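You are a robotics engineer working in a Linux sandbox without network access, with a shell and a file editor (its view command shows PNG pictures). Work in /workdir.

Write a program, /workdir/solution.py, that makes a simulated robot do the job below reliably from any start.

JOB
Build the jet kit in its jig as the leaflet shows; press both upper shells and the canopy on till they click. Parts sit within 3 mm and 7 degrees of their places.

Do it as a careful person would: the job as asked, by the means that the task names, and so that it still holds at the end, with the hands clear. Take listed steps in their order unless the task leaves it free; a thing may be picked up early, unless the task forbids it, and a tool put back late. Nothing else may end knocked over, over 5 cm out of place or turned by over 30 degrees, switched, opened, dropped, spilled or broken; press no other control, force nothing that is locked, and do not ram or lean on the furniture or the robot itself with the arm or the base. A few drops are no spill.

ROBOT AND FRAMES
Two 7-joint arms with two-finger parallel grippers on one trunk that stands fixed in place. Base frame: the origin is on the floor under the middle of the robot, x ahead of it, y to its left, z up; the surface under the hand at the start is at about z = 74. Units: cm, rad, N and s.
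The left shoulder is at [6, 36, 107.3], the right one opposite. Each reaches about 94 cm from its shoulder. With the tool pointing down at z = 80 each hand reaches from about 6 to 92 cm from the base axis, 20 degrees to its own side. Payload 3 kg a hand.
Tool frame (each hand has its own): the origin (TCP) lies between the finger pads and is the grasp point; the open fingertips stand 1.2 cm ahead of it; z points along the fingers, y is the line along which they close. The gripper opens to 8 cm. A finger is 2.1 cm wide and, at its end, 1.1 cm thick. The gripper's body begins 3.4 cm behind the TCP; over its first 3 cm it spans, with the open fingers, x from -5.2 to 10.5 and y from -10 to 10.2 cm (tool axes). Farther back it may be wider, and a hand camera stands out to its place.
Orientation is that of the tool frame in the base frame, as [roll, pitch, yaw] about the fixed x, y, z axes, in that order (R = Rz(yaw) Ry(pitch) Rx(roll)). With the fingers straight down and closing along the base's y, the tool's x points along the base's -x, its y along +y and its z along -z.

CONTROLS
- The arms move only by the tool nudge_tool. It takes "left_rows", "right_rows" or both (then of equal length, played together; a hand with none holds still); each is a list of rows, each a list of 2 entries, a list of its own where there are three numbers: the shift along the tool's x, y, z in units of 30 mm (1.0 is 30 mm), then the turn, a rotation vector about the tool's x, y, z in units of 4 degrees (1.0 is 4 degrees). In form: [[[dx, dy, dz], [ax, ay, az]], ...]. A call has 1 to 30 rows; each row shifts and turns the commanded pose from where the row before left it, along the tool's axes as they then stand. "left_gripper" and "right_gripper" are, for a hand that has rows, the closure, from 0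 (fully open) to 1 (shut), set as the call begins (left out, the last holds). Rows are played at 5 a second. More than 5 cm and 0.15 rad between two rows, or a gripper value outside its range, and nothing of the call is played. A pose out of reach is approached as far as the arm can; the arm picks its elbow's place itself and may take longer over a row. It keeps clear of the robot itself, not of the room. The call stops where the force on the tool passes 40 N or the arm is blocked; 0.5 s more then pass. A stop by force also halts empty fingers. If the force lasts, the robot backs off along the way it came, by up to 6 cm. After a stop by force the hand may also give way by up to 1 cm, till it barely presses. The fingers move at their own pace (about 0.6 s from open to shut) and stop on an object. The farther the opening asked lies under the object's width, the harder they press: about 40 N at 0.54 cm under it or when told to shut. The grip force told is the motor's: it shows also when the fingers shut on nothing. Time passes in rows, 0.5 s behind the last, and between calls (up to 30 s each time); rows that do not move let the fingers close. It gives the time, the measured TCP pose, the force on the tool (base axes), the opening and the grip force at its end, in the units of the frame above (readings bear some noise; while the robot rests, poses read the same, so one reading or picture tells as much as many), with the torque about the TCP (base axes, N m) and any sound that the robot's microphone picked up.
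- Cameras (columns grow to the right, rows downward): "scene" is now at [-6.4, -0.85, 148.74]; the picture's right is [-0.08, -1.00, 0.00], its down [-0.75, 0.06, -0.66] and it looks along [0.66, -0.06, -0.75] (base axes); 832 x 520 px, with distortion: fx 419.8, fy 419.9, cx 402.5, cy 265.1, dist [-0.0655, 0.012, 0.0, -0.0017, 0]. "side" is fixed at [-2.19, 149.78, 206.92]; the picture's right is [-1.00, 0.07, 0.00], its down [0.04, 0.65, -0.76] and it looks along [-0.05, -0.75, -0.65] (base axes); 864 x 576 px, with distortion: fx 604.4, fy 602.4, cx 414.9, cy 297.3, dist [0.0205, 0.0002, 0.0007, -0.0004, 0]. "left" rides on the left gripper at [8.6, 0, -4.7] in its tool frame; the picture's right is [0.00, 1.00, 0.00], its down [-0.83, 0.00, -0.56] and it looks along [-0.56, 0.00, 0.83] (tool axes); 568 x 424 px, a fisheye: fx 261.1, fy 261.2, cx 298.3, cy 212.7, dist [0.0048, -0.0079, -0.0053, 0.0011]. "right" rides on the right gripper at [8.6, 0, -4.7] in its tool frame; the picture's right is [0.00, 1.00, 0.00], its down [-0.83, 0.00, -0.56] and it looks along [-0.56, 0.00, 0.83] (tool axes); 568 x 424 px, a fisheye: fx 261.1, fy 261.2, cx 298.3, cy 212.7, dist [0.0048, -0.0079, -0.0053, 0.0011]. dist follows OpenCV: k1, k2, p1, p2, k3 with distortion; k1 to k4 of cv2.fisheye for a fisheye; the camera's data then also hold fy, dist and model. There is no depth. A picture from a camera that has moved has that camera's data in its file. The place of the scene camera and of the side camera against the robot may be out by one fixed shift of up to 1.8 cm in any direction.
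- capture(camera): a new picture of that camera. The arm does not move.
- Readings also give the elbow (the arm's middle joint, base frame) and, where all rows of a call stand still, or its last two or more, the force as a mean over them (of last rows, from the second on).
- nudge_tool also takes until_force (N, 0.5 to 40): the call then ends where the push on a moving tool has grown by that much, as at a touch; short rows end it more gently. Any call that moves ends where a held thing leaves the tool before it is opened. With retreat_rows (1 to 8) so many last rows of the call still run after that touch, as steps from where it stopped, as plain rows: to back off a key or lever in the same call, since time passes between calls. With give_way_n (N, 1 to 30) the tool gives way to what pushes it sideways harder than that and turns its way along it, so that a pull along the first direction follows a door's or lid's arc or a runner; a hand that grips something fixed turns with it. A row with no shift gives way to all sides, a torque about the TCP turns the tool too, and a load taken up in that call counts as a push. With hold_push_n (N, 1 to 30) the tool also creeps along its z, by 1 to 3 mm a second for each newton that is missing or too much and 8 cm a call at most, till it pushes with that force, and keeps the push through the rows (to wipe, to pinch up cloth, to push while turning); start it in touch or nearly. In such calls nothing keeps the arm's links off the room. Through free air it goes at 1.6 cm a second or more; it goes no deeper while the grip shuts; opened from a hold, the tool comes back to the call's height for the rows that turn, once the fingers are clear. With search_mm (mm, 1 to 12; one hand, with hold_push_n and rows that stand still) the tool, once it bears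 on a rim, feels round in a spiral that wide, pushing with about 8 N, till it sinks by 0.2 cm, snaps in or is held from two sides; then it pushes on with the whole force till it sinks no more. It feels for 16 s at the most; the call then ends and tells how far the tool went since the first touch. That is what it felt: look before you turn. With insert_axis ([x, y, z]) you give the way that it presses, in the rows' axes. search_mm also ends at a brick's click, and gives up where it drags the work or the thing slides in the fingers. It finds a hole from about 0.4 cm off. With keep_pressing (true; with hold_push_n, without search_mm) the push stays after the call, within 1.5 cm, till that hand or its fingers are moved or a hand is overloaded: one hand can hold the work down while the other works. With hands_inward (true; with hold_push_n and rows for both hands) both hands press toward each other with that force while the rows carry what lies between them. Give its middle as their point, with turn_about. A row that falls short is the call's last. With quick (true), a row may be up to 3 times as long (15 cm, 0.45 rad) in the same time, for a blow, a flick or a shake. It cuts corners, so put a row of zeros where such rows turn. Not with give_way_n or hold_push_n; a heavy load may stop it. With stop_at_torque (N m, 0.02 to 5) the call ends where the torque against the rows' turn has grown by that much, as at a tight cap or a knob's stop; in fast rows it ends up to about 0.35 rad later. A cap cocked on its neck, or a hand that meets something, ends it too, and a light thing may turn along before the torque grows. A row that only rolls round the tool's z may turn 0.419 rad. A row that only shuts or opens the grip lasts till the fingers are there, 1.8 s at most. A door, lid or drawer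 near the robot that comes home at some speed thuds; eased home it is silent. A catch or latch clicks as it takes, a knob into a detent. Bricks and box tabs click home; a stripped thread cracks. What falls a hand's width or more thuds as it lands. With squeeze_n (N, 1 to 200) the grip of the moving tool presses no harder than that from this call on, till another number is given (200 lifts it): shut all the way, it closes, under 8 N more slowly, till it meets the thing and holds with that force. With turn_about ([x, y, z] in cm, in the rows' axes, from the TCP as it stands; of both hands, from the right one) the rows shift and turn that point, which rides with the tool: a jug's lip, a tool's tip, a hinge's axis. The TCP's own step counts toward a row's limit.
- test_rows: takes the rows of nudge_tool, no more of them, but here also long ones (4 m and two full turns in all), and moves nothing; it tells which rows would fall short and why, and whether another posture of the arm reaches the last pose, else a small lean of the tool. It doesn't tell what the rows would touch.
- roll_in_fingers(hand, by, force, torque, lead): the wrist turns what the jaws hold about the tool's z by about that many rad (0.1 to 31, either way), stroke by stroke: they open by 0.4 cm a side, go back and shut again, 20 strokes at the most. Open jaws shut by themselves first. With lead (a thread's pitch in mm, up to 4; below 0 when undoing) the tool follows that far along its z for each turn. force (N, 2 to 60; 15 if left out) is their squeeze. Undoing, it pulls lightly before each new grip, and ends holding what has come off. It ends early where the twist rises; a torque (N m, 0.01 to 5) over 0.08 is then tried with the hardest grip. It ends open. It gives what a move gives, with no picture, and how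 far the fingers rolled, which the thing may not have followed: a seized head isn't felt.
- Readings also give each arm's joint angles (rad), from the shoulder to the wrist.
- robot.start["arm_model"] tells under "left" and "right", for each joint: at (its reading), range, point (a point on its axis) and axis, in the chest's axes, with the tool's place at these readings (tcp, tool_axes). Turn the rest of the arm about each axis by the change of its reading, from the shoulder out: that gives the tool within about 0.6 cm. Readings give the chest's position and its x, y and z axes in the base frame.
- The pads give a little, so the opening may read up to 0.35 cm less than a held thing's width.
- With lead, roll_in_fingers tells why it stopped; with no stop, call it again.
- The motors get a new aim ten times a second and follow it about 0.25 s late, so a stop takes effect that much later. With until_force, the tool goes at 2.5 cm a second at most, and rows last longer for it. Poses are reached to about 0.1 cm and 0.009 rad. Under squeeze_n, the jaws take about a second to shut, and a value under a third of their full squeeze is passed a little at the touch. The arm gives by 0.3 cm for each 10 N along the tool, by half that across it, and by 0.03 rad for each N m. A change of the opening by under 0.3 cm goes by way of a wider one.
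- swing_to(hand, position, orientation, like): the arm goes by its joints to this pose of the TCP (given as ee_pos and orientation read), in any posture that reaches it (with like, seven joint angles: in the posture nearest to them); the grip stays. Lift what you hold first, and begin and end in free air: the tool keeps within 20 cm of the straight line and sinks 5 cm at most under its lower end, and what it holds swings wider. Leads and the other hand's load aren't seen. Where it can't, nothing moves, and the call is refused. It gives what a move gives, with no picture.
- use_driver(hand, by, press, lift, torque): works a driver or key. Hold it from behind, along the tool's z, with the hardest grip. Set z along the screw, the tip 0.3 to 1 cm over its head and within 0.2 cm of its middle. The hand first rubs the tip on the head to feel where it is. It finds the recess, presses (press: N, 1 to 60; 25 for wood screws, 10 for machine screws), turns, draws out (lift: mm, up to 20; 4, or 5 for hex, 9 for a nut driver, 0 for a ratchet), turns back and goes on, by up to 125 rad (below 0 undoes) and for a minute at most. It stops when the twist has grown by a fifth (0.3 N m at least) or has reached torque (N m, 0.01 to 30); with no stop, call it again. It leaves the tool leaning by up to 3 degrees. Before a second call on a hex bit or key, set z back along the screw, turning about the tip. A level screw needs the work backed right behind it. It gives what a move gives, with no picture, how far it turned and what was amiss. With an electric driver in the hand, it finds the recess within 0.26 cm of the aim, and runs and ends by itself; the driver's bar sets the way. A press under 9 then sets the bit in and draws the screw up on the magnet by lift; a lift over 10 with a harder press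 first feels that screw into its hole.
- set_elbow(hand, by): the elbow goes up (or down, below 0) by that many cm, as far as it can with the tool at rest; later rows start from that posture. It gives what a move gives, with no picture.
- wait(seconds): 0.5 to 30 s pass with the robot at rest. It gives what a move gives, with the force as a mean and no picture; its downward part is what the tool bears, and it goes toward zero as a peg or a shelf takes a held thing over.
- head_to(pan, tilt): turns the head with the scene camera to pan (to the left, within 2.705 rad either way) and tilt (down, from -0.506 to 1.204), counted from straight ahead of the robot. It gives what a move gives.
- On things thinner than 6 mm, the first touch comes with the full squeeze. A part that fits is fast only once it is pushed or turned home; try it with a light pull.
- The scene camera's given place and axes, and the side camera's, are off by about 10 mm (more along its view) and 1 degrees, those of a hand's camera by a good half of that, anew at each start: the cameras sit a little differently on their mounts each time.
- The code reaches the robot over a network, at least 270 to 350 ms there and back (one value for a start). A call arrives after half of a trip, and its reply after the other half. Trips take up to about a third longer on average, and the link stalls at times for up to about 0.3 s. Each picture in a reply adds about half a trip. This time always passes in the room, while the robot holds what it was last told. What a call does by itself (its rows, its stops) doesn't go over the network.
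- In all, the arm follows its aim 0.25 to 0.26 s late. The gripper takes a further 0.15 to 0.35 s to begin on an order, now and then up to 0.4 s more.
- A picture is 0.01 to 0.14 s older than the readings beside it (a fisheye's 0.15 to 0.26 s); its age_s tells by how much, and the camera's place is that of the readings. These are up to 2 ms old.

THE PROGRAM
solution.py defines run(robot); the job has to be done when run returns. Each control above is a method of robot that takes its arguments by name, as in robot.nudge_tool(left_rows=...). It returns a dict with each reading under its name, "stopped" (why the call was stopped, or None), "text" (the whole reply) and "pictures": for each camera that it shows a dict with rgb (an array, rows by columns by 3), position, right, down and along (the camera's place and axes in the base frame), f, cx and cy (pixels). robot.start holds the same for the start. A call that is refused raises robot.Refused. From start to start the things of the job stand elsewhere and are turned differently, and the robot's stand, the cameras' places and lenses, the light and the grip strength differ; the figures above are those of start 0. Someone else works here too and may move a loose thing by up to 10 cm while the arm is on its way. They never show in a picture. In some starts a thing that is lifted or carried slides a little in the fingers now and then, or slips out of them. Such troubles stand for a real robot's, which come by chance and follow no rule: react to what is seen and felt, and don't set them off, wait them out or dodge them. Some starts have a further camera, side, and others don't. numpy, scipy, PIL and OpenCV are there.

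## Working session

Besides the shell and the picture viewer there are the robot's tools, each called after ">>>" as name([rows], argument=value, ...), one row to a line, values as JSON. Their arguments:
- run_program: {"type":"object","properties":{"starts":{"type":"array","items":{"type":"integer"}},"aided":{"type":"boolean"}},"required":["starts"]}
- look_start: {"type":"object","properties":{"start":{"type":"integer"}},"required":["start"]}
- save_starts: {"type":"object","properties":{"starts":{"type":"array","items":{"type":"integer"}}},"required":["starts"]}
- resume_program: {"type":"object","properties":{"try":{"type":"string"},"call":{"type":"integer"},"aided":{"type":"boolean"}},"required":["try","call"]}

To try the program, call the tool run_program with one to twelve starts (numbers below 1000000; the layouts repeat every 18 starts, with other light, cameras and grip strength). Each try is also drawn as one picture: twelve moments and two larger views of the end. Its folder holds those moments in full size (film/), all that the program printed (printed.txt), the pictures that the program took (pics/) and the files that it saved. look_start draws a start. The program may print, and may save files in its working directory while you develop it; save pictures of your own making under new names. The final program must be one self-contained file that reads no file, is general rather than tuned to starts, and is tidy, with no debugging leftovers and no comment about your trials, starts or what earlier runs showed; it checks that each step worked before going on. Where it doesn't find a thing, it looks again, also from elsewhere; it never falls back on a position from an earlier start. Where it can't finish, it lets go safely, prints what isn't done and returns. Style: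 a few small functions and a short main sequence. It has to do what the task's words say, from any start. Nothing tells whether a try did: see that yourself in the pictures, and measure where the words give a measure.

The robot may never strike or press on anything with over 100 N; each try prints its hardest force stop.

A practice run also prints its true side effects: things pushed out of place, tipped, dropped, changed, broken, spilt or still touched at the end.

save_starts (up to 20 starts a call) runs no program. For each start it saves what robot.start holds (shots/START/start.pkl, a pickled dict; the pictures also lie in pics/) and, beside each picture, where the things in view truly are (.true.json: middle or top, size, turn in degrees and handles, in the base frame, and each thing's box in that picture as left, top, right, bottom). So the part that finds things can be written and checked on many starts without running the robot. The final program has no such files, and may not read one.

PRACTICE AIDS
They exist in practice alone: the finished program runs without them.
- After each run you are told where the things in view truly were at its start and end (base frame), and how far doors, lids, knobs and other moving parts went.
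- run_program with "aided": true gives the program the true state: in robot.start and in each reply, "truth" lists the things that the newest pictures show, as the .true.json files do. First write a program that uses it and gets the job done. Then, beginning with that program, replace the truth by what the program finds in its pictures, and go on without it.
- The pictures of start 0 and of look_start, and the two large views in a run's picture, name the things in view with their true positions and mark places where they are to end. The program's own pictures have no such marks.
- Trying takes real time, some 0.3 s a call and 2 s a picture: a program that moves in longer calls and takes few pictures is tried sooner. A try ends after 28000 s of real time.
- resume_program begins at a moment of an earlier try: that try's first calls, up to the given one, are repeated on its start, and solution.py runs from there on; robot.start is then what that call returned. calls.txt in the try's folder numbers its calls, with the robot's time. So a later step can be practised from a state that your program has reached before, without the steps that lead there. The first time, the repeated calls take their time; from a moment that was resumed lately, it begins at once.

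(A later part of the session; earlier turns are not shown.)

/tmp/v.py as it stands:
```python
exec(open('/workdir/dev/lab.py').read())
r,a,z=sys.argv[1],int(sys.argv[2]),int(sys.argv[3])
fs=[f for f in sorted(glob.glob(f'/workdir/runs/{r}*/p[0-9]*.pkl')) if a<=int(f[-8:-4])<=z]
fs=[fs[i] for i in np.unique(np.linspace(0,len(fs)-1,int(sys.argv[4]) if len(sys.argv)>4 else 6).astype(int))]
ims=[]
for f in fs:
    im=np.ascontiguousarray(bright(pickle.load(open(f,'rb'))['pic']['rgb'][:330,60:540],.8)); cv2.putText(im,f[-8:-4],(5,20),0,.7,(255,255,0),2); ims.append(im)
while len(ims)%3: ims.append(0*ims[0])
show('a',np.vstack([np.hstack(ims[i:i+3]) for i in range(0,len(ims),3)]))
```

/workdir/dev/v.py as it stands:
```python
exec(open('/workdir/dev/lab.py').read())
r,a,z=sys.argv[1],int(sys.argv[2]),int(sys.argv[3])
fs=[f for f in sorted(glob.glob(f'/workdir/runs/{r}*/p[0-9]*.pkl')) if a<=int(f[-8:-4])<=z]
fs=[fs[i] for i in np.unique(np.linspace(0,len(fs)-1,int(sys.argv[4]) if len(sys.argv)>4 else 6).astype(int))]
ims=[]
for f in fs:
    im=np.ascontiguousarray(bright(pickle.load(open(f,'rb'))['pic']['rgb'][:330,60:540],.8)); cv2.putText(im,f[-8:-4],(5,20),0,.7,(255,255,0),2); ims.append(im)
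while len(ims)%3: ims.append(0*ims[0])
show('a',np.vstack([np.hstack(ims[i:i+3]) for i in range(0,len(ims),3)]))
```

View /workdir/v/a.png

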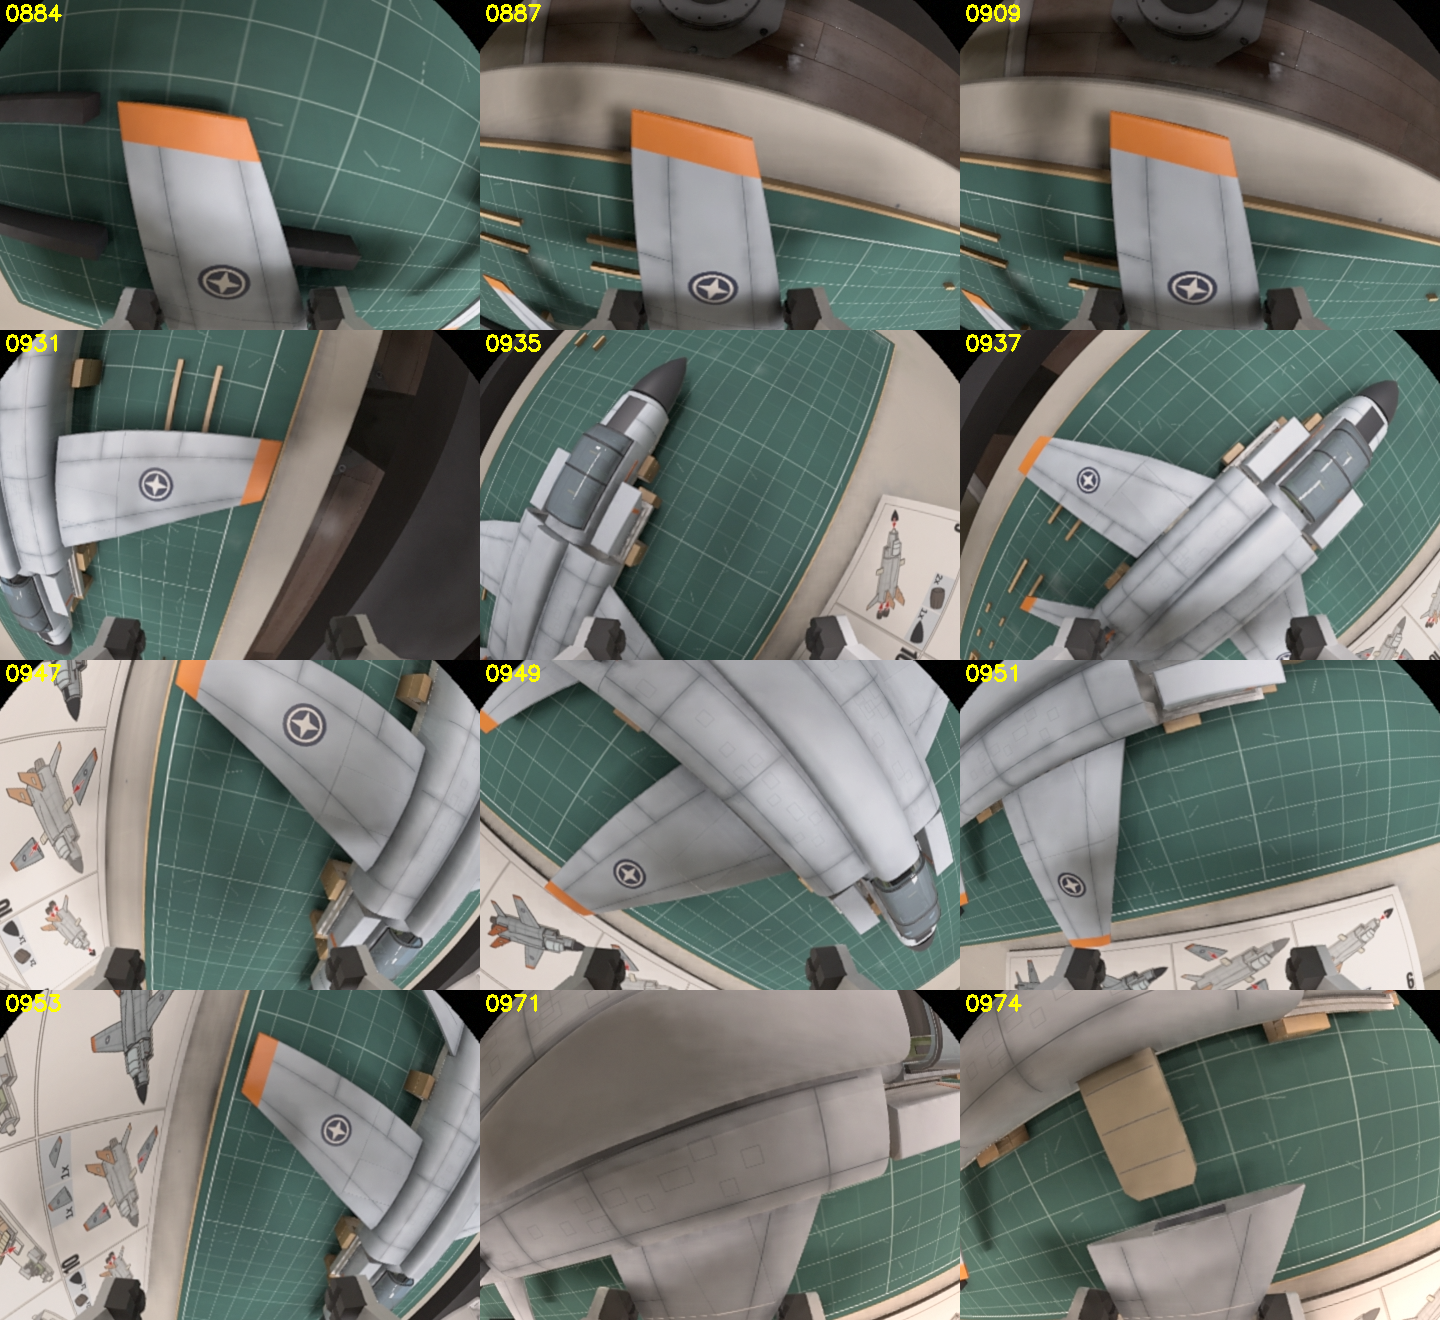

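```bash
cd /workdir && ./lg 035_start100 690 2000 | cut -c1-150 | grep -v -E "settle" | awk 'NR<=95'
```

```text
697 via nozzle left w2.3 tcp[1.2  0.   0.88] lean0/0 c5.9 from[ 33.6 -12.5   1.1]
708 gap nozzle -0.15 (0.3 0.2 0.3) [0.04 0.05 0.05|-0.2 0.1 -0.1]
709 held nozzle 0.44 0.38 [0.09 -0.00 0.05|-0.0 -0.2 -0.1]
724 plan left w2.3 tcp[1.8  0.   0.67] lean42/42 c4.3 from[26.2 -3.1  1.2]
735 gap nozzle -0.12 (0.2 -0.6 0.1) [-0.01 -0.00 0.03|-0.3 -0.3 -0.1]
736 held nozzle 0.47 0.74 [0.04 -0.01 0.01|0.0 0.0 0.2]
739 track nozzle 69 q0.61 q0.63 [-0.01 0.02 0.00|-0.1 -0.0 -0.3]
745 touch nozzle [1.54 -0.01 0.10|0.0 0.1 0.3] (0.1 -0.3 1.3)
747 touch nozzle [1.56 -0.06 0.11|0.0 -0.0 0.3] (-0.6 -0.2 0.0)
748 rub [0.42 0.06 0.04|0.1 -0.1 0.1] (0.2 -3.2 -0.5)
749 touch nozzle [0.38 0.10 0.02|0.3 -0.2 -0.1] (0.8 -1.6 -0.8)
751 touch nozzle [0.35 0.05 0.03|0.1 -0.0 0.0] (0.0 -0.7 0.2)
752 touch nozzle [0.34 0.05 0.02|0.2 -0.0 0.0] (-0.4 -0.8 0.4)
754 touch nozzle [0.29 -0.00 0.04|0.2 -0.4 -0.4] (0.3 -0.7 -0.6)
755 touch nozzle [0.35 0.10 0.04|-0.0 0.0 -0.1] (-0.3 -1.6 -1.1)
757 touch nozzle [0.24 0.02 0.04|0.0 0.1 -0.3] (-0.7 -0.4 0.2)
758 touch nozzle [0.23 0.01 0.03|0.1 -0.0 -0.3] (0.1 -0.5 0.3)
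760 touch nozzle [0.20 0.01 0.05|0.1 -0.0 -0.2] (-0.7 -1.5 -0.5)
762 track nozzle 69 q0.60 q0.62 [-0.02 0.02 0.05|-0.0 0.8 -0.3]
762 host [0.08 0.02 0.00|0.0 -0.0 0.1]
765 touch nozzle [0.32 0.01 -0.07|0.0 0.1 0.2] (-1.0 -0.3 0.2)
767 touch nozzle [0.27 -0.01 -0.03|0.1 -0.0 -0.2] (-0.3 -1.1 -0.7)
768 touch nozzle [0.26 -0.02 -0.04|0.1 -0.0 -0.1] (-0.6 -0.9 0.5)
770 touch nozzle [0.21 -0.03 -0.01|0.2 -0.0 -0.2] (0.3 -1.3 0.6)
771 touch nozzle [0.22 0.03 -0.01|0.2 -0.0 -0.2] (0.4 -0.3 0.8)
773 touch nozzle [0.19 -0.02 -0.06|0.3 -0.2 -0.5] (-0.1 -1.2 1.2)
774 touch nozzle [0.19 -0.04 -0.04|0.2 -0.1 -0.4] (0.0 -1.2 -0.4)
776 touch nozzle [0.16 0.00 -0.01|0.2 -0.1 -0.4] (-0.2 -1.6 -0.6)
777 touch nozzle [0.16 0.03 -0.02|0.3 -0.1 -0.5] (-0.1 -0.7 0.8)
779 touch nozzle [0.11 -0.01 0.02|0.3 -0.1 -0.4] (0.1 -0.4 1.7)
787 sits nozzle q0.40 q0.41 [0.29 0.03 -0.03|-3.4 2.1 -0.9]
787 => NOT nozzle  cpu306 real1802
793 plan left w2.3 tcp[1.8  0.   0.67] lean45/42 c4.4 from[19.3 -1.6  3.8]
800 !! Trying again, as the fingers met something on their way round the nozzle.
814 review nozzle q0.38 0.23
814 review port wing q0.85 0.21
820 --- 17 nose cone
826 plan right w3.4 tcp[-1.5  0.   0.7] lean0/0 c1.2 from[-15.6 -12.9   1.7]
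837 gap nose cone -0.10 (0.6 0.3 0.4) [-0.01 -0.02 0.01|-0.3 0.1 -0.0]
838 held nose cone 0.52 0.60 [0.00 -0.08 -0.00|0.1 -0.2 -0.4]
841 track nose cone 75 q0.67 q0.00 
847 touch nose cone [-1.46 -0.00 -0.06|0.0 -0.3 0.0] (0.5 -0.1 -0.1)
849 touch nose cone [-0.01 0.03 -0.07|0.0 -0.3 0.0] (0.5 0.8 0.1)
857 sits nose cone q0.54 q0.54 [0.00 -0.01 -0.13|-0.7 -0.5 -0.1]
857 => OK nose cone  cpu320 real1919
857 --- 18 starboard wing
863 spar [-0.02 0.02 -0.00|-0.2 0.0 0.1] [0.04 -0.07 -0.04|-0.2 -0.3 0.1]
869 plan right w6.3 tcp[1.59 4.3  0.7 ] lean6/6 c1.3 from[39.8  0.5  1.7]
879 gap starboard wing -0.13 (-0.4 -0.5 -1.4) [-0.02 -0.00 0.01|0.3 0.1 0.4]
880 held starboard wing 0.72 0.87 [-0.10 -0.01 0.02|0.6 1.1 -0.3]
883 track starboard wing 144 q0.68 q0.00 
885 touch starboard wing [-0.02 3.51 -0.05|-0.1 0.1 0.1] (0.7 -0.3 -0.2)
887 touch starboard wing [0.00 1.44 -0.08|-0.2 0.2 0.1] (-1.0 -0.4 0.4)
888 touch starboard wing [-0.00 0.95 -0.08|-0.2 0.2 0.1] (-0.2 -1.2 0.7)
890 touch starboard wing [-0.02 0.01 -0.06|-0.1 0.1 -0.2] (0.7 -0.1 1.2)
898 sits starboard wing q0.65 q0.66 [-0.04 -0.01 0.05|-1.9 0.2 -0.2]
898 => OK starboard wing  cpu326 real2003
898 --- 19 port wing
904 spar [-0.10 -0.03 0.00|-0.9 0.0 -0.3] [0.05 -0.02 -0.04|-1.1 -0.3 0.2]
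910 plan right w6.3 tcp[ 1.58 -4.23  0.8 ] lean0/1 c1.3 from[29.7 13.1  1.7]
919 gap port wing -0.14 (0.1 -0.9 -0.4) [-0.01 0.02 0.02|-0.2 0.1 -0.1]
920 held port wing 0.72 0.90 [-0.05 -0.05 0.02|-0.2 0.3 -0.1]
923 track port wing 130 q0.76 q0.00 
930 touch port wing [-0.04 -1.27 -0.02|-0.1 -0.4 -0.2] (-0.4 -1.2 -1.0)
932 touch port wing [-0.00 0.12 -0.02|-0.1 -0.4 -0.2] (0.3 -1.2 0.0)
940 sits port wing q0.77 q0.60 [0.06 -0.03 -0.04|2.6 0.1 -0.5]
940 => OK port wing  cpu334 real2100
952 sits fin q0.32 q0.32 [-0.24 0.05 0.05|-1.1 -0.4 -0.9]
952 sits fin q0.26 q0.26 [-0.27 0.19 -0.05|4.3 -0.9 -0.2]
952 sits nozzle q0.40 q0.38 [0.14 -0.04 -0.25|1.7 -3.2 0.3]
952 sits nozzle q0.38 q0.42 [0.27 -0.00 0.07|1.3 7.0 -0.7]
952 sits nose cone q0.55 q0.56 [-0.00 0.01 -0.20|-2.0 -0.6 0.0]
952 sits starboard wing q0.73 q0.74 [0.17 0.18 0.17|0.2 1.0 -1.0]
952 sits port wing q0.83 q0.83 [0.03 0.10 0.05|2.9 -0.1 -0.5]
952 !! The nozzle needs a closer look.
952 --- 16 nozzle
958 plan left w2.3 tcp[1.8  0.   0.67] lean48/42 c4.4 from[19.2 -1.6  3.9]
967 !! Trying again, as the fingers met something on their way round the nozzle.
981 review nozzle q0.36 0.19
987 plan right w2.3 tcp[1.8  0.   0.67] lean48/42 c4.7 from[19.3 -1.6  3.9]
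991 !! Trying again, as the fingers met something on their way round the nozzle.
1005 review nozzle q0.37 0.09
1011 plan left w2.3 tcp[1.8  0.   0.67] lean48/42 c6.3 from[19.3 -1.5  3.9]
1020 !! Trying again, as the fingers met something on their way round the nozzle.
1034 review nozzle q0.36 0.10
1040 via nozzle None
1040 !! Trying again, as no hand can get at the nozzle.
1054 review nozzle q0.38 0.14
1060 via nozzle None
1060 !! Trying again, as no hand can get at the nozzle.
1074 review nozzle q0.37 0.09
1080 via nozzle None
1080 !! Trying again, as no hand can get at the nozzle.
1094 review nozzle q0.38 0.24
1100 via nozzle None
```

```bash
cd /workdir && grep -n '!!' runs/035_start95/notes.txt | cut -c1-100; ./lg 035_start95 1230 2000 | cut -c1-150 | grep -v -E "settle" | awk 'NR<=60'
```

```text
19:64 !! Trying again, as the fingers did not close on the tub.
49:153 !! Trying again, as the ballast does not sit in the fingers as it should.
134:401 !! Trying again, as the engine did not come up.
147:444 !! Trying again, as the left hand did not get through.
317:815 !! Trying again, as the fin does not go in.
448:1184 !! Trying again, as the port wing did not come up.
455:1210 !! Trying again, as no hand can get at the port wing.
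464:1243 !! Trying again, as no hand can get at the port wing.
473:1276 !! Trying again, as no hand can get at the port wing.
482:1309 !! Trying again, as no hand can get at the port wing.
491:1342 !! Trying again, as no hand can get at the port wing.
500:1375 !! Trying again, as no hand can get at the port wing.
509:1408 !! Trying again, as no hand can get at the port wing.
518:1441 !! Trying again, as no hand can get at the port wing.
527:1474 !! Trying again, as no hand can get at the port wing.
528:1480 !! Stopped, as the port wing could not be fitted. Not fitted: port wing.
1237 spar [0.00 -0.02 -0.00|0.2 -0.0 0.1] [0.03 -0.04 -0.03|-0.7 0.4 -0.2]
1243 via port wing None
1243 !! Trying again, as no hand can get at the port wing.
1257 review port wing q0.43 1.23
1270 spar [-0.01 -0.02 0.00|-0.3 -0.0 0.0] [0.01 -0.05 -0.03|-1.0 0.4 -0.1]
1276 via port wing None
1276 !! Trying again, as no hand can get at the port wing.
1290 review port wing q0.49 1.34
1303 spar [-0.01 0.00 -0.00|0.3 -0.0 0.1] [0.00 -0.05 -0.03|-0.7 0.4 -0.1]
1309 via port wing None
1309 !! Trying again, as no hand can get at the port wing.
1323 review port wing q0.43 1.33
1336 spar [0.00 -0.01 0.00|-0.2 -0.0 -0.0] [0.02 -0.06 -0.03|-0.9 0.4 -0.1]
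1342 via port wing None
1342 !! Trying again, as no hand can get at the port wing.
1356 review port wing q0.74 1.48
1369 spar [0.00 -0.01 -0.00|0.1 -0.0 0.0] [0.01 -0.06 -0.03|-0.8 0.4 -0.0]
1375 via port wing None
1375 !! Trying again, as no hand can get at the port wing.
1389 review port wing q0.84 1.62
1402 spar [-0.00 0.01 0.00|-0.1 0.0 -0.0] [0.00 -0.05 -0.03|-0.9 0.4 -0.1]
1408 via port wing None
1408 !! Trying again, as no hand can get at the port wing.
1422 review port wing q0.84 1.63
1435 spar [-0.00 0.00 0.00|0.2 -0.0 0.1] [0.01 -0.05 -0.03|-0.7 0.4 0.0]
1441 via port wing None
1441 !! Trying again, as no hand can get at the port wing.
1455 review port wing q0.85 1.64
1468 spar [0.01 0.01 0.00|0.3 0.0 -0.1] [0.04 -0.04 -0.03|-0.5 0.4 -0.0]
1474 via port wing None
1474 !! Trying again, as no hand can get at the port wing.
1480 !! Stopped, as the port wing could not be fitted. Not fitted: port wing.
1480 end rss444 pics378 cpu440 real2827
```

```bash
cd /workdir && ./lg 035_start95 1130 1236 'xxx' | cut -c1-150; sed -n '/^116[0-9] /,/^1188 /p' runs/035_start95/replies.txt | cut -c1-230 | head -30;  python3 dev/v.py 035_start95 1155 1210 12
```

```text
1138 gap starboard wing -0.14 (0.0 0.0 -0.6) [0.01 0.08 0.04|-0.3 0.2 -0.1]
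1139 held starboard wing 0.76 0.91 [-0.01 -0.01 0.05|0.0 0.2 -0.0]
1142 track starboard wing 121 q0.83 q0.00 
1150 touch starboard wing [-0.07 -0.03 0.05|-0.0 -0.1 0.0] (1.3 -0.1 -0.4)
1158 sits starboard wing q0.76 q0.77 [-0.03 0.06 0.04|-2.5 -0.5 0.2]
1158 misfit starboard wing [-0.04 0.06 -0.16|-2.4 -0.5 0.2]
1158 => OK starboard wing  cpu354 real2309
1158 --- 19 port wing
1165 spar [-0.08 -0.04 0.00|-1.2 -0.0 -0.2] [0.06 -0.00 -0.03|-1.1 0.4 -0.4]
1171 close port wing q0.81
1171   located 
1171 misfit port wing [24.59 17.62 -1.47|1.1 -0.4 0.3]
1171 plan right w6.3 tcp[ 1.58 -4.23  0.8 ] lean0/1 c1.3 from[29.8 13.1  1.7]
1182 gap port wing -0.19 (-0.2 -0.2 0.5) [-0.02 0.06 -0.02|0.2 -0.1 -0.4]
1183 held port wing 0.76 0.87 [-0.00 0.04 0.01|-0.0 -0.0 -0.2]
1184 !! Trying again, as the port wing did not come up.
1198 review port wing q0.37 1.15
1204 spar [-0.03 -0.01 -0.00|0.2 -0.0 0.2] [0.01 -0.00 -0.03|-0.9 0.4 -0.3]
1210 close port wing q0.24
1210   located 
1210 misfit port wing [24.63 17.96 -2.79|-4.6 6.9 -0.2]
1210 via port wing None
1210 !! Trying again, as no hand can get at the port wing.
1224 review port wing q0.50 1.45
1230 close port wing q0.25
1230   located 
1160 2350.3 nudge r 5 {'right_gripper': 0.0} [52.19, 1.78, 83.53] [-0.18, 0.01, -0.1] [-0.01, 0.0, -0.01] 8.04 | 
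1162 2353.9 nudge r 11 {'right_gripper': 0.0} [49.07, 4.69, 83.56] [0.22, -0.26, 0.05] [-0.01, 0.01, 0.0] 8.04 | 
1164 2358.1 nudge r 14 {'right_gripper': 0.0} [49.25, 8.82, 79.77] [0.05, 0.08, 0.1] [-0.01, 0.01, 0.01] 8.04 | 
1166 2364.4 nudge r 21 {'right_gripper': 0.0} [75.98, -24.82, 83.89] [-0.07, -0.04, -0.16] [0.01, -0.03, 0.02] 8.04 | 
1168 2368.2 nudge r 11 {'right_gripper': 0.0} [69.57, -26.12, 83.72] [-0.19, -0.16, 0.04] [0.02, -0.01, -0.03] 8.04 | 
1170 2372.2 nudge r 13 {'right_gripper': 0.0} [74.72, -27.03, 83.69] [-0.17, 0.16, 0.17] [-0.04, -0.01, 0.01] 8.04 | 
1172 2378.3 nudge r 12 {'right_gripper': 0.0} [69.38, -26.38, 80.2] [0.12, -0.02, 0.35] [0.03, -0.02, 0.0] 8.04 | 
1173 2379.6 nudge r 2 {} [69.4, -26.33, 78.76] [0.2, 0.1, 0.7] [0.01, 0.0, 0.01] 8.04 | 
1174 2380.8 nudge r 2 {} [69.24, -26.24, 78.89] [0.0, 0.0, 0.2] [-0.02, -0.01, -0.02] 8.04 | 
1175 2382.0 nudge r 2 {} [69.34, -26.34, 78.88] [0.1, 0.6, 0.8] [0.0, -0.03, 0.02] 8.04 | 
1176 2383.9 nudge r 5 {'until_force': 5} [69.39, -26.36, 77.52] [-0.6, -1.0, -0.2] [0.03, 0.01, 0.0] 8.04 | 
1177 2385.2 nudge r 2 {} [69.3, -26.27, 77.35] [-0.1, 0.2, -0.5] [0.01, -0.01, -0.03] 8.04 | 
1178 2386.4 nudge r 2 {} [69.4, -26.29, 77.53] [0.4, -0.1, 0.2] [0.01, -0.01, 0.0] 8.04 | 
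1179 2387.7 nudge r 2 {} [69.4, -26.37, 77.56] [0.4, -0.2, -0.2] [-0.02, -0.02, -0.02] 8.04 | 
1180 2389.0 nudge r 2 {} [69.3, -26.3, 77.64] [0.7, -0.6, -0.4] [-0.01, -0.01, -0.05] 8.04 | 
1181 2390.2 nudge r 2 {} [69.31, -26.28, 77.54] [0.2, 0.9, 0.5] [0.01, 0.01, 0.01] 8.04 | 
1182 2392.5 nudge r 3 {'squeeze_n': 35, 'right_gripper': 1.0} [69.35, -26.26, 77.56] [-0.22, 0.2, 0.4] [0.05, 0.02, 0.01] 6.06 | 
1184 2395.3 nudge r 7 {'until_force': 10} [69.32, -26.37, 80.13] [0.2, 0.4, 0.6] [-0.01, -0.04, -0.01] 0.0 | stopped in row 7 (right hand): the held thing left the tool; the commanded pose is now the measured one
1185 2396.5 nudge l 2 {} [42.02, 36.02, 137.29] [0.06, -0.11, -0.15] [0.02, -0.01, -0.02] 7.97 | 
1186 2397.8 nudge r 2 {} [69.32, -26.36, 80.13] [-0.16, -0.07, -0.19] [-0.04, 0.0, 0.01] 0.0 | 
1187 2399.3 nudge r 3 {'right_gripper': 0.9} [69.32, -26.37, 80.13] [-0.07, -0.04, -0.24] [0.01, -0.01, 0.01] 0.79 | 
1188 2401.6 nudge r 6 {} [69.3, -26.36, 84.14] [0.1, 0.1, -0.1] [0.03, 0.0, 0.0] 0.79 | 
```

View /workdir/v/a.png

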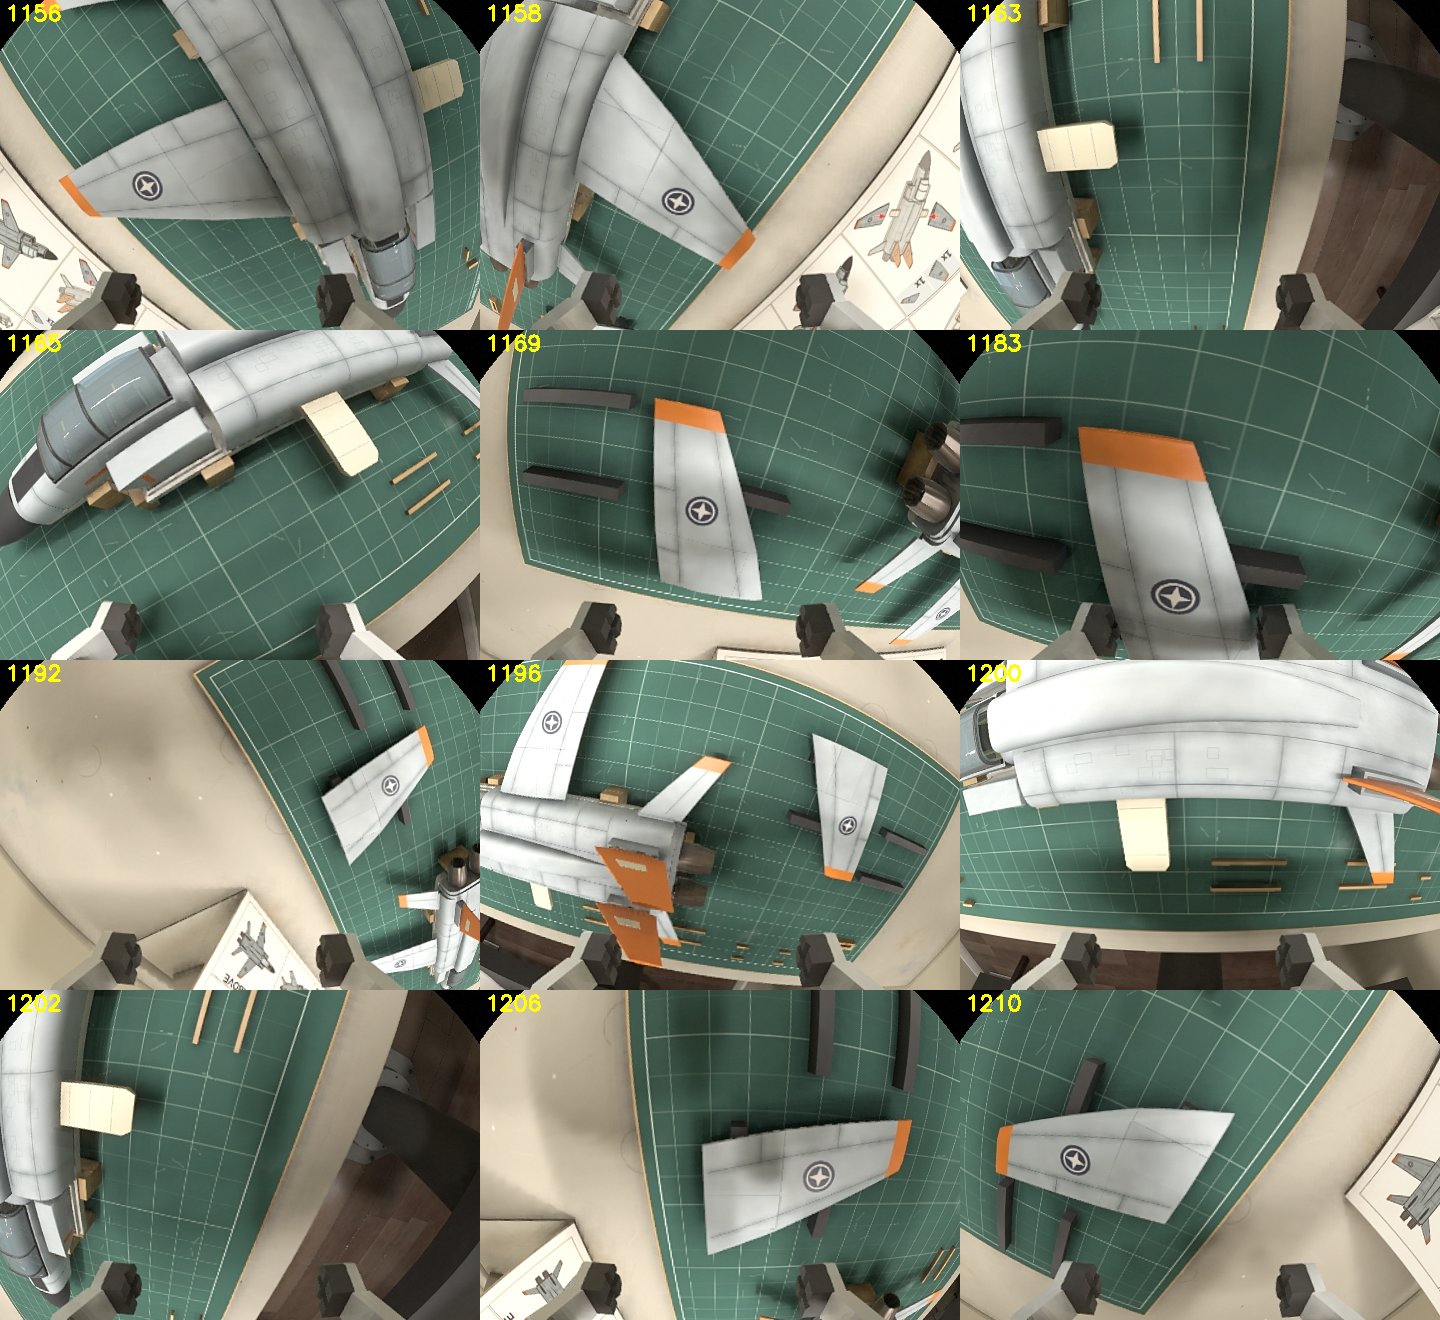

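```bash
cd /workdir && cat src/d_arm.py src/e_fit.py src/g_kit.py
```

```text
# ---------------------------------------------------------------- arms

STILL = [[0, 0, 0], [0, 0, 0]]
FULL_OPENING = 8.0
PALM = np.array([((-2.1, -10.2, -11), (2.1, 10.2, -3.4)), ((-5.3, -1.6, -11), (0, 1.6, -4.4)),
                 ((0, -1.5, -8.5), (11, 1.5, -4.8)), ((-4.4, -4.4, -24), (4.4, 4.4, -9))])


class Arm:
    """One arm with its gripper and its hand camera."""

    def __init__(self, robot, side, sounds):
        self.robot, self.side, self.sounds = robot, side, sounds
        self.model = {key: np.array(value, float) for key, value in robot.start["arm_model"][side].items()}
        self.chest = pose(robot.start["chest position"], np.transpose(robot.start["chest axes"]))
        self.shoulder = moved(self.chest, self.model["point"][0])
        self.parking = pose(self.shoulder + (36, 0, 30), turn(y=150))
        self.load = self.held = self.imprint = self.plan = None
        self.mishaps = []
        self.read(robot.start)
        self.aim = self.tool
        self.given_mount = inv(self.tool) @ given_camera(robot.start["pictures"][side])
        self.mount = self.given_mount

    def read(self, reply):
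        def value(name):
            return np.array(reply[f"{self.side}_{name}"], float)
        self.tool = pose(value("ee_pos"), turn(*np.degrees(value("orientation"))))
        self.joints, self.gap, self.force = value("joint angles"), float(value("finger_gap")), value("force")
        self.stopped, self.fell_short = reply["stopped"], "out of reach" in reply["text"]
        self.listen(reply)

    def listen(self, reply):
        """Note the snap of a latch that takes and the pop of one that lets go."""
        for line in reply["text"].splitlines():
            self.sounds += re.findall("snap|pop", line) if line.startswith("heard") else []

    def chain(self, joints):
        """Tool poses, joint points and joint axes for rows of joint angles."""
        frames, points, axes = np.tile(self.chest, (len(joints), 1, 1)), [], []
        for axis, point, angle in zip(unit(self.model["axis"]), self.model["point"], (joints - self.model["at"]).T):
            points.append(frames[:, :3] @ np.r_[point, 1])
            axes.append(frames[:, :3, :3] @ axis)
            step = np.tile(np.eye(4), (len(joints), 1, 1))
            step[:, :3, :3] = Rotation.from_rotvec(angle[:, None] * axis).as_matrix()
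            step[:, :3, 3] = point - step[:, :3, :3] @ point
            frames = frames @ step
        return frames @ pose(self.model["tcp"], self.model["tool_axes"].T), np.stack(points, 1), np.stack(axes, 1)

    def postures(self, tools):
        """Elbow-up joint angles for tool poses, and how strained each is (infinite if out of reach)."""
        tools = np.array(tools)
        low, high = self.model["range"].T + [[.15], [-.15]]
        low[3] = .7
        out = tools[:, :3, 3] - 21 * tools[:, :3, 2] - self.shoulder
        joints = np.tile([0, .4, 0, 1.7, 0, 1, (low[6] + high[6]) / 2], (len(tools), 1))
        joints[:, 0] = np.arctan2(out[:, 1], out[:, 0]) * self.model["axis"][0, 2]
        now, _, axes = self.chain(joints)
        joints[:, 6] += dot(axes[:, 6], Rotation.from_matrix(tools[:, :3, :3] @ now[:, :3, :3].mT).as_rotvec())
        for damping in np.geomspace(100, .01, 14):
            upright = np.diag([0, 0, .02, 0, .002, 0, 0]) * (damping > .05)
            joints = np.clip(joints, low, high)
            now, points, axes = self.chain(joints)
            error = np.c_[tools[:, :3, 3] - now[:, :3, 3],
                          30 * Rotation.from_matrix(tools[:, :3, :3] @ now[:, :3, :3].mT).as_rotvec()]
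            slope = np.concatenate([np.cross(axes, now[:, None, :3, 3] - points), 30 * axes], 2)
            step = np.linalg.solve(slope @ slope.mT + upright + damping * np.eye(7),
                                   slope @ error[..., None] - (joints @ upright)[..., None])[..., 0]
            joints = joints + np.clip(step, -.4, .4)
        room = np.minimum(joints - low, high - joints)
        strain = (np.clip(1 - room / .4, 0, None) ** 2).sum(1) + .3 * joints[:, 2] ** 2
        for tool in self.mishaps:
            strain += 1.5 * ((norm((tools - tool)[:, :3, 3], axis=1) < 7) & (norm((tools - tool)[:, :3, :3], axis=(1, 2)) < .6))
        return joints, np.where((norm(error, axis=1) < .05) & (room.min(1) > -.01) & self.off_robot(tools), strain, np.inf)

    def off_robot(self, tools):
        """For which tool poses the hand keeps off the robot's platform and the columns under its shoulders."""
        frames, shoulder = inv(self.chest) @ tools, self.model["point"][0]
        x, y, z = np.moveaxis(frames[:, :3, :3] @ box_corners(PALM).reshape(-1, 3).T + frames[:, :3, 3:], 1, 0)
        return ~((x < 22) & (z < -30) | (np.hypot(x - shoulder[0], np.abs(y) - abs(shoulder[1])) < 14) & (z < 12)).any(1)

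    def play(self, rows, opening=None, **options):
        if opening is not None:
            options[f"{self.side}_gripper"] = float(np.clip(1 - opening / FULL_OPENING, 0, 1))
        self.read(self.robot.nudge_tool(**{f"{self.side}_rows": rows}, **options))

    def follow(self, path, rest=1, **options):
        """Take the tool through these poses, a row each; False if it was stopped or fell short on the way."""
        path = path or [self.aim]
        steps = [difference(a, b) for a, b in zip([self.aim] + path, path)]
        rows = [[(step[:3] / 3).tolist(), (np.degrees(step[3:]) / 4).tolist()] for step in steps] + [STILL] * rest
        for first in range(0, len(rows), 30):
            self.play(rows[first:first + 30], **options)
            if self.stopped or self.fell_short:
                self.aim = self.tool
                return False
        self.aim = path[-1]
        return True

    def glide(self, target, stride=4.0, **options):
        step = difference(self.aim, target)
        count = int(max(norm(step[:3]) / stride, norm(step[3:]) / .13)) + 1
        return self.follow(between(self.aim, target, count), **options)

    def home_in(self, target, radius=0.0):
        """Take the tool to a pose close by; work off what the joints fall short, and the drift of a long way."""
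        self.glide(target, stride=1.5)
        for _ in range(4):
            error = difference(self.tool, target)
            if self.stopped or norm(error[:3]) + radius * norm(error[3:]) < .05 + .004 * radius or norm(error[:3]) > 1.5:
                break
            if norm(error[:3]) > .25:
                self.aim = pose(self.tool[:3, 3], self.aim[:3, :3])
            self.follow([self.aim @ twist(error)])
        if self.stopped or norm(difference(self.tool, target)[:3]) > .4:
            raise Trouble(f"the {self.side} hand cannot get to its place")

    def feel(self, shift, force, stride=.15):
        """Move by a shift till something resists with that force; True if something did."""
        self.glide(shifted(self.aim, shift), stride, rest=0, until_force=force)
        return bool(self.stopped)

    def lean(self, way, force, shifts, **options):
        """Keep pressing along a way while the tool goes through some shifts in its own axes."""
        self.follow([self.aim @ pose(shift) for shift in shifts], rest=0, hold_push_n=force,
                    insert_axis=(way @ self.tool[:3, :3]).tolist(), **options)
        self.aim = self.tool

    def set_fingers(self, opening, **options):
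        self.play([STILL] * 3, opening, **options)

    def swing(self, target):
        """Go by the joints to a pose in free air."""
        (joints,), _ = self.postures([target])
        try:
            self.read(self.robot.swing_to(hand=self.side, position=target[:3, 3].tolist(), like=joints.tolist(),
                                          orientation=Rotation.from_matrix(target[:3, :3]).as_euler("xyz").tolist()))
        except self.robot.Refused:
            return False
        arrived = not self.stopped and norm((target - self.tool)[:3, 3]) < .7
        self.aim = target if arrived else self.tool
        return arrived

    def picture(self):
        reply = self.robot.capture(camera=self.side)
        self.listen(reply)
        return Picture(reply["pictures"][self.side], self)


# ---------------------------------------------------------------- matching shapes to pictures

NOTHING = np.zeros((0, 3, 3))


def edges_beside(picture, points, along, reach):
    """Across each edge point: pixels per cm of shift, and the offsets and strengths of the picture's edges."""
    pixels = picture.project(points[:, None] + np.vstack([np.zeros(3), .05 * np.eye(3)]))
    slope = (pixels[:, 1:] - pixels[:, :1]) / .05
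    tangent = unit(np.einsum("ni,nij->nj", along, slope))
    normal, steps = tangent[:, ::-1] * (-1, 1), np.arange(-reach - 1, reach + 1.1, .5)
    line = pixels[:, :1] + normal[:, None] * steps[:, None]
    profile = sum(picture.sample(picture.plain, line + k * tangent[:, None]).astype(np.float32) for k in (-1, 0, 1)) / 3
    change = norm(profile[:, 2:] - profile[:, :-2], axis=2) / (profile.mean((1, 2))[:, None] + 25)
    before, at, after = change[:, :-2], change[:, 1:-1], change[:, 2:]
    peak = (at >= before) & (at > after)
    offsets = steps[2:-2] + peak * .25 * (before - after) / np.minimum(before - 2 * at + after, -1e-9)
    return dot(slope, normal[:, None]), offsets, peak * at ** 2 / (at ** 2 + .12 ** 2)


def refine(shape, guess, pictures, spread, axes=np.eye(3), reaches=(7, 4, 2), others=NOTHING):
    """Move a shape till its edges lie on those in the pictures; gives the pose and the share of edges found.

    spread says how far the guess may be out along (cm) and about (degrees) the given axes.
    """
    where, total, support = guess, np.zeros(6), 0
    stiffness = np.diag(4 / np.r_[spread[:3], np.radians(spread[3:])] ** 2)
    for reach in reaches:
        pivot, parts = pose(moved(where, shape.centre), axes), []
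        for picture in pictures:
            points, along, weight = shape.visible_edges(where, picture, others)
            if len(points):
                points = moved(where, points)
                slope, offsets, strength = edges_beside(picture, points, along @ where[:3, :3].T, reach)
                parts.append((np.c_[slope @ axes, np.cross(points - pivot[:3, 3], slope) @ axes], offsets, strength, weight))
        if not parts:
            return guess, 0
        slope, offsets, strength, weight = map(np.concatenate, zip(*parts))
        step = np.zeros(6)
        for blur in np.geomspace(.45 * reach, .7, 8):
            pull = strength * np.exp(-.5 * ((offsets - (slope @ step)[:, None]) / blur) ** 2)
            found = pull.sum(1)
            weighted = slope.T * weight / (found + .15)
            step = np.linalg.solve(weighted * found @ slope + stiffness, weighted @ dot(pull, offsets) - stiffness @ total)
        where, total = pivot @ twist(step) @ inv(pivot) @ where, total + step
        support = np.average(np.minimum(found, 1), weights=weight)
    return where, support


class Imprint:
    """The edges of a held part just as one picture shows them; it serves as the part's shape in later pictures."""

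    def __init__(self, shape, where, picture):
        self.seen, self.support = refine(shape, where, [picture], (.08, .04, .04, 1, 1, 1), picture.tool[:3, :3], (4, 2))
        points, along, _ = shape.visible_edges(self.seen, picture, NOTHING)
        points, along = moved(self.seen, points), along @ self.seen[:3, :3].T
        slope, offsets, strength = edges_beside(picture, points, along, 2)
        best = np.arange(len(points)), (strength * np.exp(-offsets ** 2 / 12)).argmax(1)
        points, plain = points + slope * (offsets[best] / dot(slope, slope))[:, None], strength[best] > .25
        self.centre, self.edges, self.along = shape.centre, moved(inv(where), points[plain]), along[plain] @ where[:3, :3]

    def visible_edges(self, *_):
        return self.edges, self.along, np.ones(len(self.edges))


# ---------------------------------------------------------------- the kit

@dataclass(frozen=True)
class Step:
    """A part's place in the frame of the part that takes it, how far it goes in, and which way."""
    kind: str
    at: tuple
    depth: float
    host: str = "hull"
    way: tuple = (0, 0, -1)
    clicks: bool = False


LEAFLET = [
    Step("tub", (-4.01, 0, 2.62), .35), Step("ballast", (-8.59, 0, 2.62), .36),
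    Step("seat", (-1.28, 0, .37), 1.4, "tub"), Step("seat", (1.52, 0, .37), 1.4, "tub"),
    Step("intake", (-1.91, 3.09, 2.62), .27), Step("intake", (-1.91, -3.09, 2.62), .27),
    Step("engine", (11, 1.7, 3.62), .68), Step("engine", (11, -1.7, 3.62), .68),
    Step("tailplane", (16.65, 0, 2.62), .3), Step("spar", (5.39, 0, 2.62), .45),
    Step("front shell", (-4.88, 0, 2.6), 2.4, clicks=True), Step("rear shell", (.42, 0, 2.6), 2.6, clicks=True),
    Step("fin", (15.27, 2.62, 2.75), .86, "rear shell"), Step("fin", (15.27, -2.62, 2.75), .86, "rear shell"),
    Step("canopy", (.87, 0, 2.36), 1.1, "front shell", clicks=True),
    Step("nozzle", (19, 1.7, 3.87), 1.5, way=(-1, 0, 0)), Step("nozzle", (19, -1.7, 3.87), 1.5, way=(-1, 0, 0)),
    Step("nose cone", (-10.41, 0, 3.4), 1.6, way=(1, 0, 0)),
    Step("starboard wing", (-.24, 4.3, .96), 3.9, "spar", (0, -1, 0)),
    Step("port wing", (-.24, -4.3, .96), 3.9, "spar", (0, 1, 0))]
INSIDE, OUTSIDE = LEAFLET[:10], LEAFLET[10:]

# Where the rests on the mat hold a part, if it lies in one.
CRADLES = {"engine": [(11.17, -11, 1), (20.97, -11, 1)], "nozzle": [(27.84, -12.47, 1.1), (33.64, -12.47, 1.1)],
           "fin": [(41.35, -8.15, 0), (41.35, -12.95, 0)], "nose cone": [(-15.5, -13.03, 1.72)],
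           "starboard wing": [(39.75, .5, 1.74)], "port wing": [(29.78, 13, 1.74)]}


@dataclass(frozen=True)
class Pinch:
    """Two opposite faces of a part: their middle, their turn from facing y, and their length and height.

    The fingers go at least least_bite past the faces' top, and keep some spare room from the rest of the part.
    """
    middle: tuple
    facing: tuple
    size: tuple
    cost: float = 0
    least_bite: float = .45
    spare: float = .25

    def axes(self, lean):
        return turn(*self.facing) @ turn(y=lean) @ FINGERS_DOWN


SIDES, ENDS, FLATS = (0, 0, 0), (0, 0, 90), (90, 0, 0)
PINCHES = {
    "tub": [Pinch((0, 0, .8), SIDES, (5, 1.5)), Pinch((0, 0, .9), ENDS, (2.5, 1.3), 1.5)],
    "ballast": [Pinch((0, 0, .75), SIDES, (1.5, 1.5)), Pinch((0, 0, .75), ENDS, (1.7, 1.5))],
    "seat": [Pinch((.38, 0, 1.9), SIDES, (.6, 1.25), least_bite=.7), Pinch((0, 0, .65), SIDES, (1.3, 1.3), .5),
             Pinch((.34, 0, 2.15), ENDS, (.9, 1.4), 1, .7), Pinch((0, 0, .65), ENDS, (1.3, 1.3), .5)],
    "intake": [Pinch((0, 0, 1.2), SIDES, (3.4, 2.1)), Pinch((0, 0, 2), ENDS, (1.45, .65), 1.5, .8),
               Pinch((0, 0, 1.14), FLATS, (3.4, 1.45), .5)],
    "engine": [Pinch((0, 0, 0), ENDS, (1.1, 1.1), least_bite=.7), Pinch((.6, 0, 0), SIDES, (3, .6), 1.5, .6)],
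    "tailplane": [Pinch((0, 0, 1.4), ENDS, (2.3, .85)), Pinch((0, 0, 1.4), SIDES, (2.3, .85), .2)],
    "spar": [Pinch((0, 0, 1.5), ENDS, (2.8, 1.7)), Pinch((0, 0, 1.8), SIDES, (2.8, 1.1), .2)],
    "front shell": [Pinch((-1, 0, 1.25), SIDES, (4.5, 1.9), least_bite=.8)],
    "rear shell": [Pinch((5.8, 0, 3.4), SIDES, (2.1, 1), least_bite=1, spare=.06)],
    "fin": [Pinch((1, 0, 3.4), SIDES, (2.2, 2.2), least_bite=1)],
    "canopy": [Pinch((.3, 0, .7), SIDES, (3, 1.1), least_bite=.7), Pinch((0, 0, .35), ENDS, (2.4, .7), 1)],
    "nozzle": [Pinch((1.2, 0, 0), SIDES, (.1, .1), least_bite=.42), Pinch((1.3, 0, 0), ENDS, (1.1, 1.1), least_bite=1)],
    "nose cone": [Pinch((-1, 0, 0), (roll, 0, 0), (1.8, .6), least_bite=.85) for roll in (0, -15, 15)],
    **{kind: [Pinch((1.7, side * 4.2, 0), (0, 0, 90 - side * sweep), (3, .6), cost, bite)
              for sweep, cost, bite in ((19, 0, .75), (12, .3, .75), (19, 3, .52))]
       for kind, side in (("starboard wing", 1), ("port wing", -1))}}
PRESS_POINTS = {"front shell": (-3.8, 0, 2.49), "rear shell": (6.8, 0, 3.85), "canopy": (.3, 0, 1.82)}
SQUEEZE = 35
FINGERTIP, PAD_HALF_WIDTH, PAD_BACK = 1.25, 1.05, -.6
LEAST_PLAY = .7
SPAR_SOCKET, SPAR_SOCKET_WIDTH = (5.39, 0, DECK + .1 + FINGERTIP), 3.23
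HULL_NOSE, HULL_NOSE_WIDTH = (-9.6, 0, 3.9), 3.55


def hand_boxes(closed, opened):
    return np.concatenate([finger_boxes(closed, opened), PALM + [[-.3], [.3]]])


def distance_to(boxes, points, most):
    """How near any of the points comes to any of the boxes, up to a limit."""
    points = points[((points > boxes[:, 0].min(0) - most) & (points < boxes[:, 1].max(0) + most)).all(1)]
    outside = np.maximum(np.maximum(boxes[:, :1] - points, points - boxes[:, 1:]), 0)
    return np.sqrt(dot(outside, outside).min(initial=most ** 2))


@dataclass(frozen=True, eq=False)
class Grip:
    """A pose of the tool in a part's frame."""
    tool: np.ndarray
    width: float
    cost: float


def pad_places(pinch, axes):
    """Places of the TCP (along the tool's axes) at which the pads cover enough of a pinch's faces, with their costs."""
    face = lattice(np.linspace(-.5, .5, 11), [0], np.linspace(-.5, .5, 9)).reshape(-1, 3) * (pinch.size[0], 0, pinch.size[1])
    face, middle = (face @ turn(*pinch.facing).T + pinch.middle) @ axes, np.array(pinch.middle) @ axes
    reach = min(np.ptp(face[:, 0]) / 2 // .5 * .5, 1.5)
    for bite, aside in itertools.product(pinch.least_bite + np.array([0, .25, .55, .95]), np.arange(-reach, reach + .1, .5)):
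        tcp = np.array([middle[0] + aside, middle[1], face[:, 2].min() + bite - FINGERTIP])
        covered = face[under_pads(face - tcp)]
        share = len(covered) / len(face) * np.prod(pinch.size) / min(2, np.prod(pinch.size))
        if share > .3:
            yield tcp, pinch.cost + .6 / min(share, 1.2) + .5 * norm(covered.mean(0) - middle)


def under_pads(points, margin=0.0):
    return (np.abs(points[:, 0]) < PAD_HALF_WIDTH + margin) & (points[:, 2] > PAD_BACK) & (points[:, 2] < FINGERTIP + margin)


@cache
def grips(kind, pinch, lean):
    """The ways to take a pinch with a leaning tool in which only the pads touch the part; a list for each camera side."""
    points, axes = np.vstack([SHAPES[kind].skin, SHAPES[kind].edges]), pinch.axes(lean)
    points = points[norm(points - pinch.middle, axis=1) < 12]
    across = (points - pinch.middle) @ turn(*pinch.facing)
    widest = np.ptp(across[(np.abs(across[:, ::2]) < np.array(pinch.size) / 2 + .1).all(1), 1]) + .2
    found = {0: [], 180: []}
    for tcp, cost in sorted(pad_places(pinch, axes), key=lambda entry: entry[1]):
        local = points @ axes - tcp
        ends = np.sort(local[under_pads(local, .1), 1])[[0, -1]]
        width, off = np.ptp(ends), (0, ends.mean(), 0)
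        boxes = hand_boxes(width + LEAST_PLAY, width + LEAST_PLAY)
        for flip in found if width < min(widest, FULL_OPENING - LEAST_PLAY) else ():
            if distance_to(boxes, (local - off) @ turn(z=flip), .3) > pinch.spare:
                found[flip].append(Grip(pose(axes @ (tcp + off), axes @ turn(z=flip)), width, cost))
    return [family for family in found.values() if family]
```

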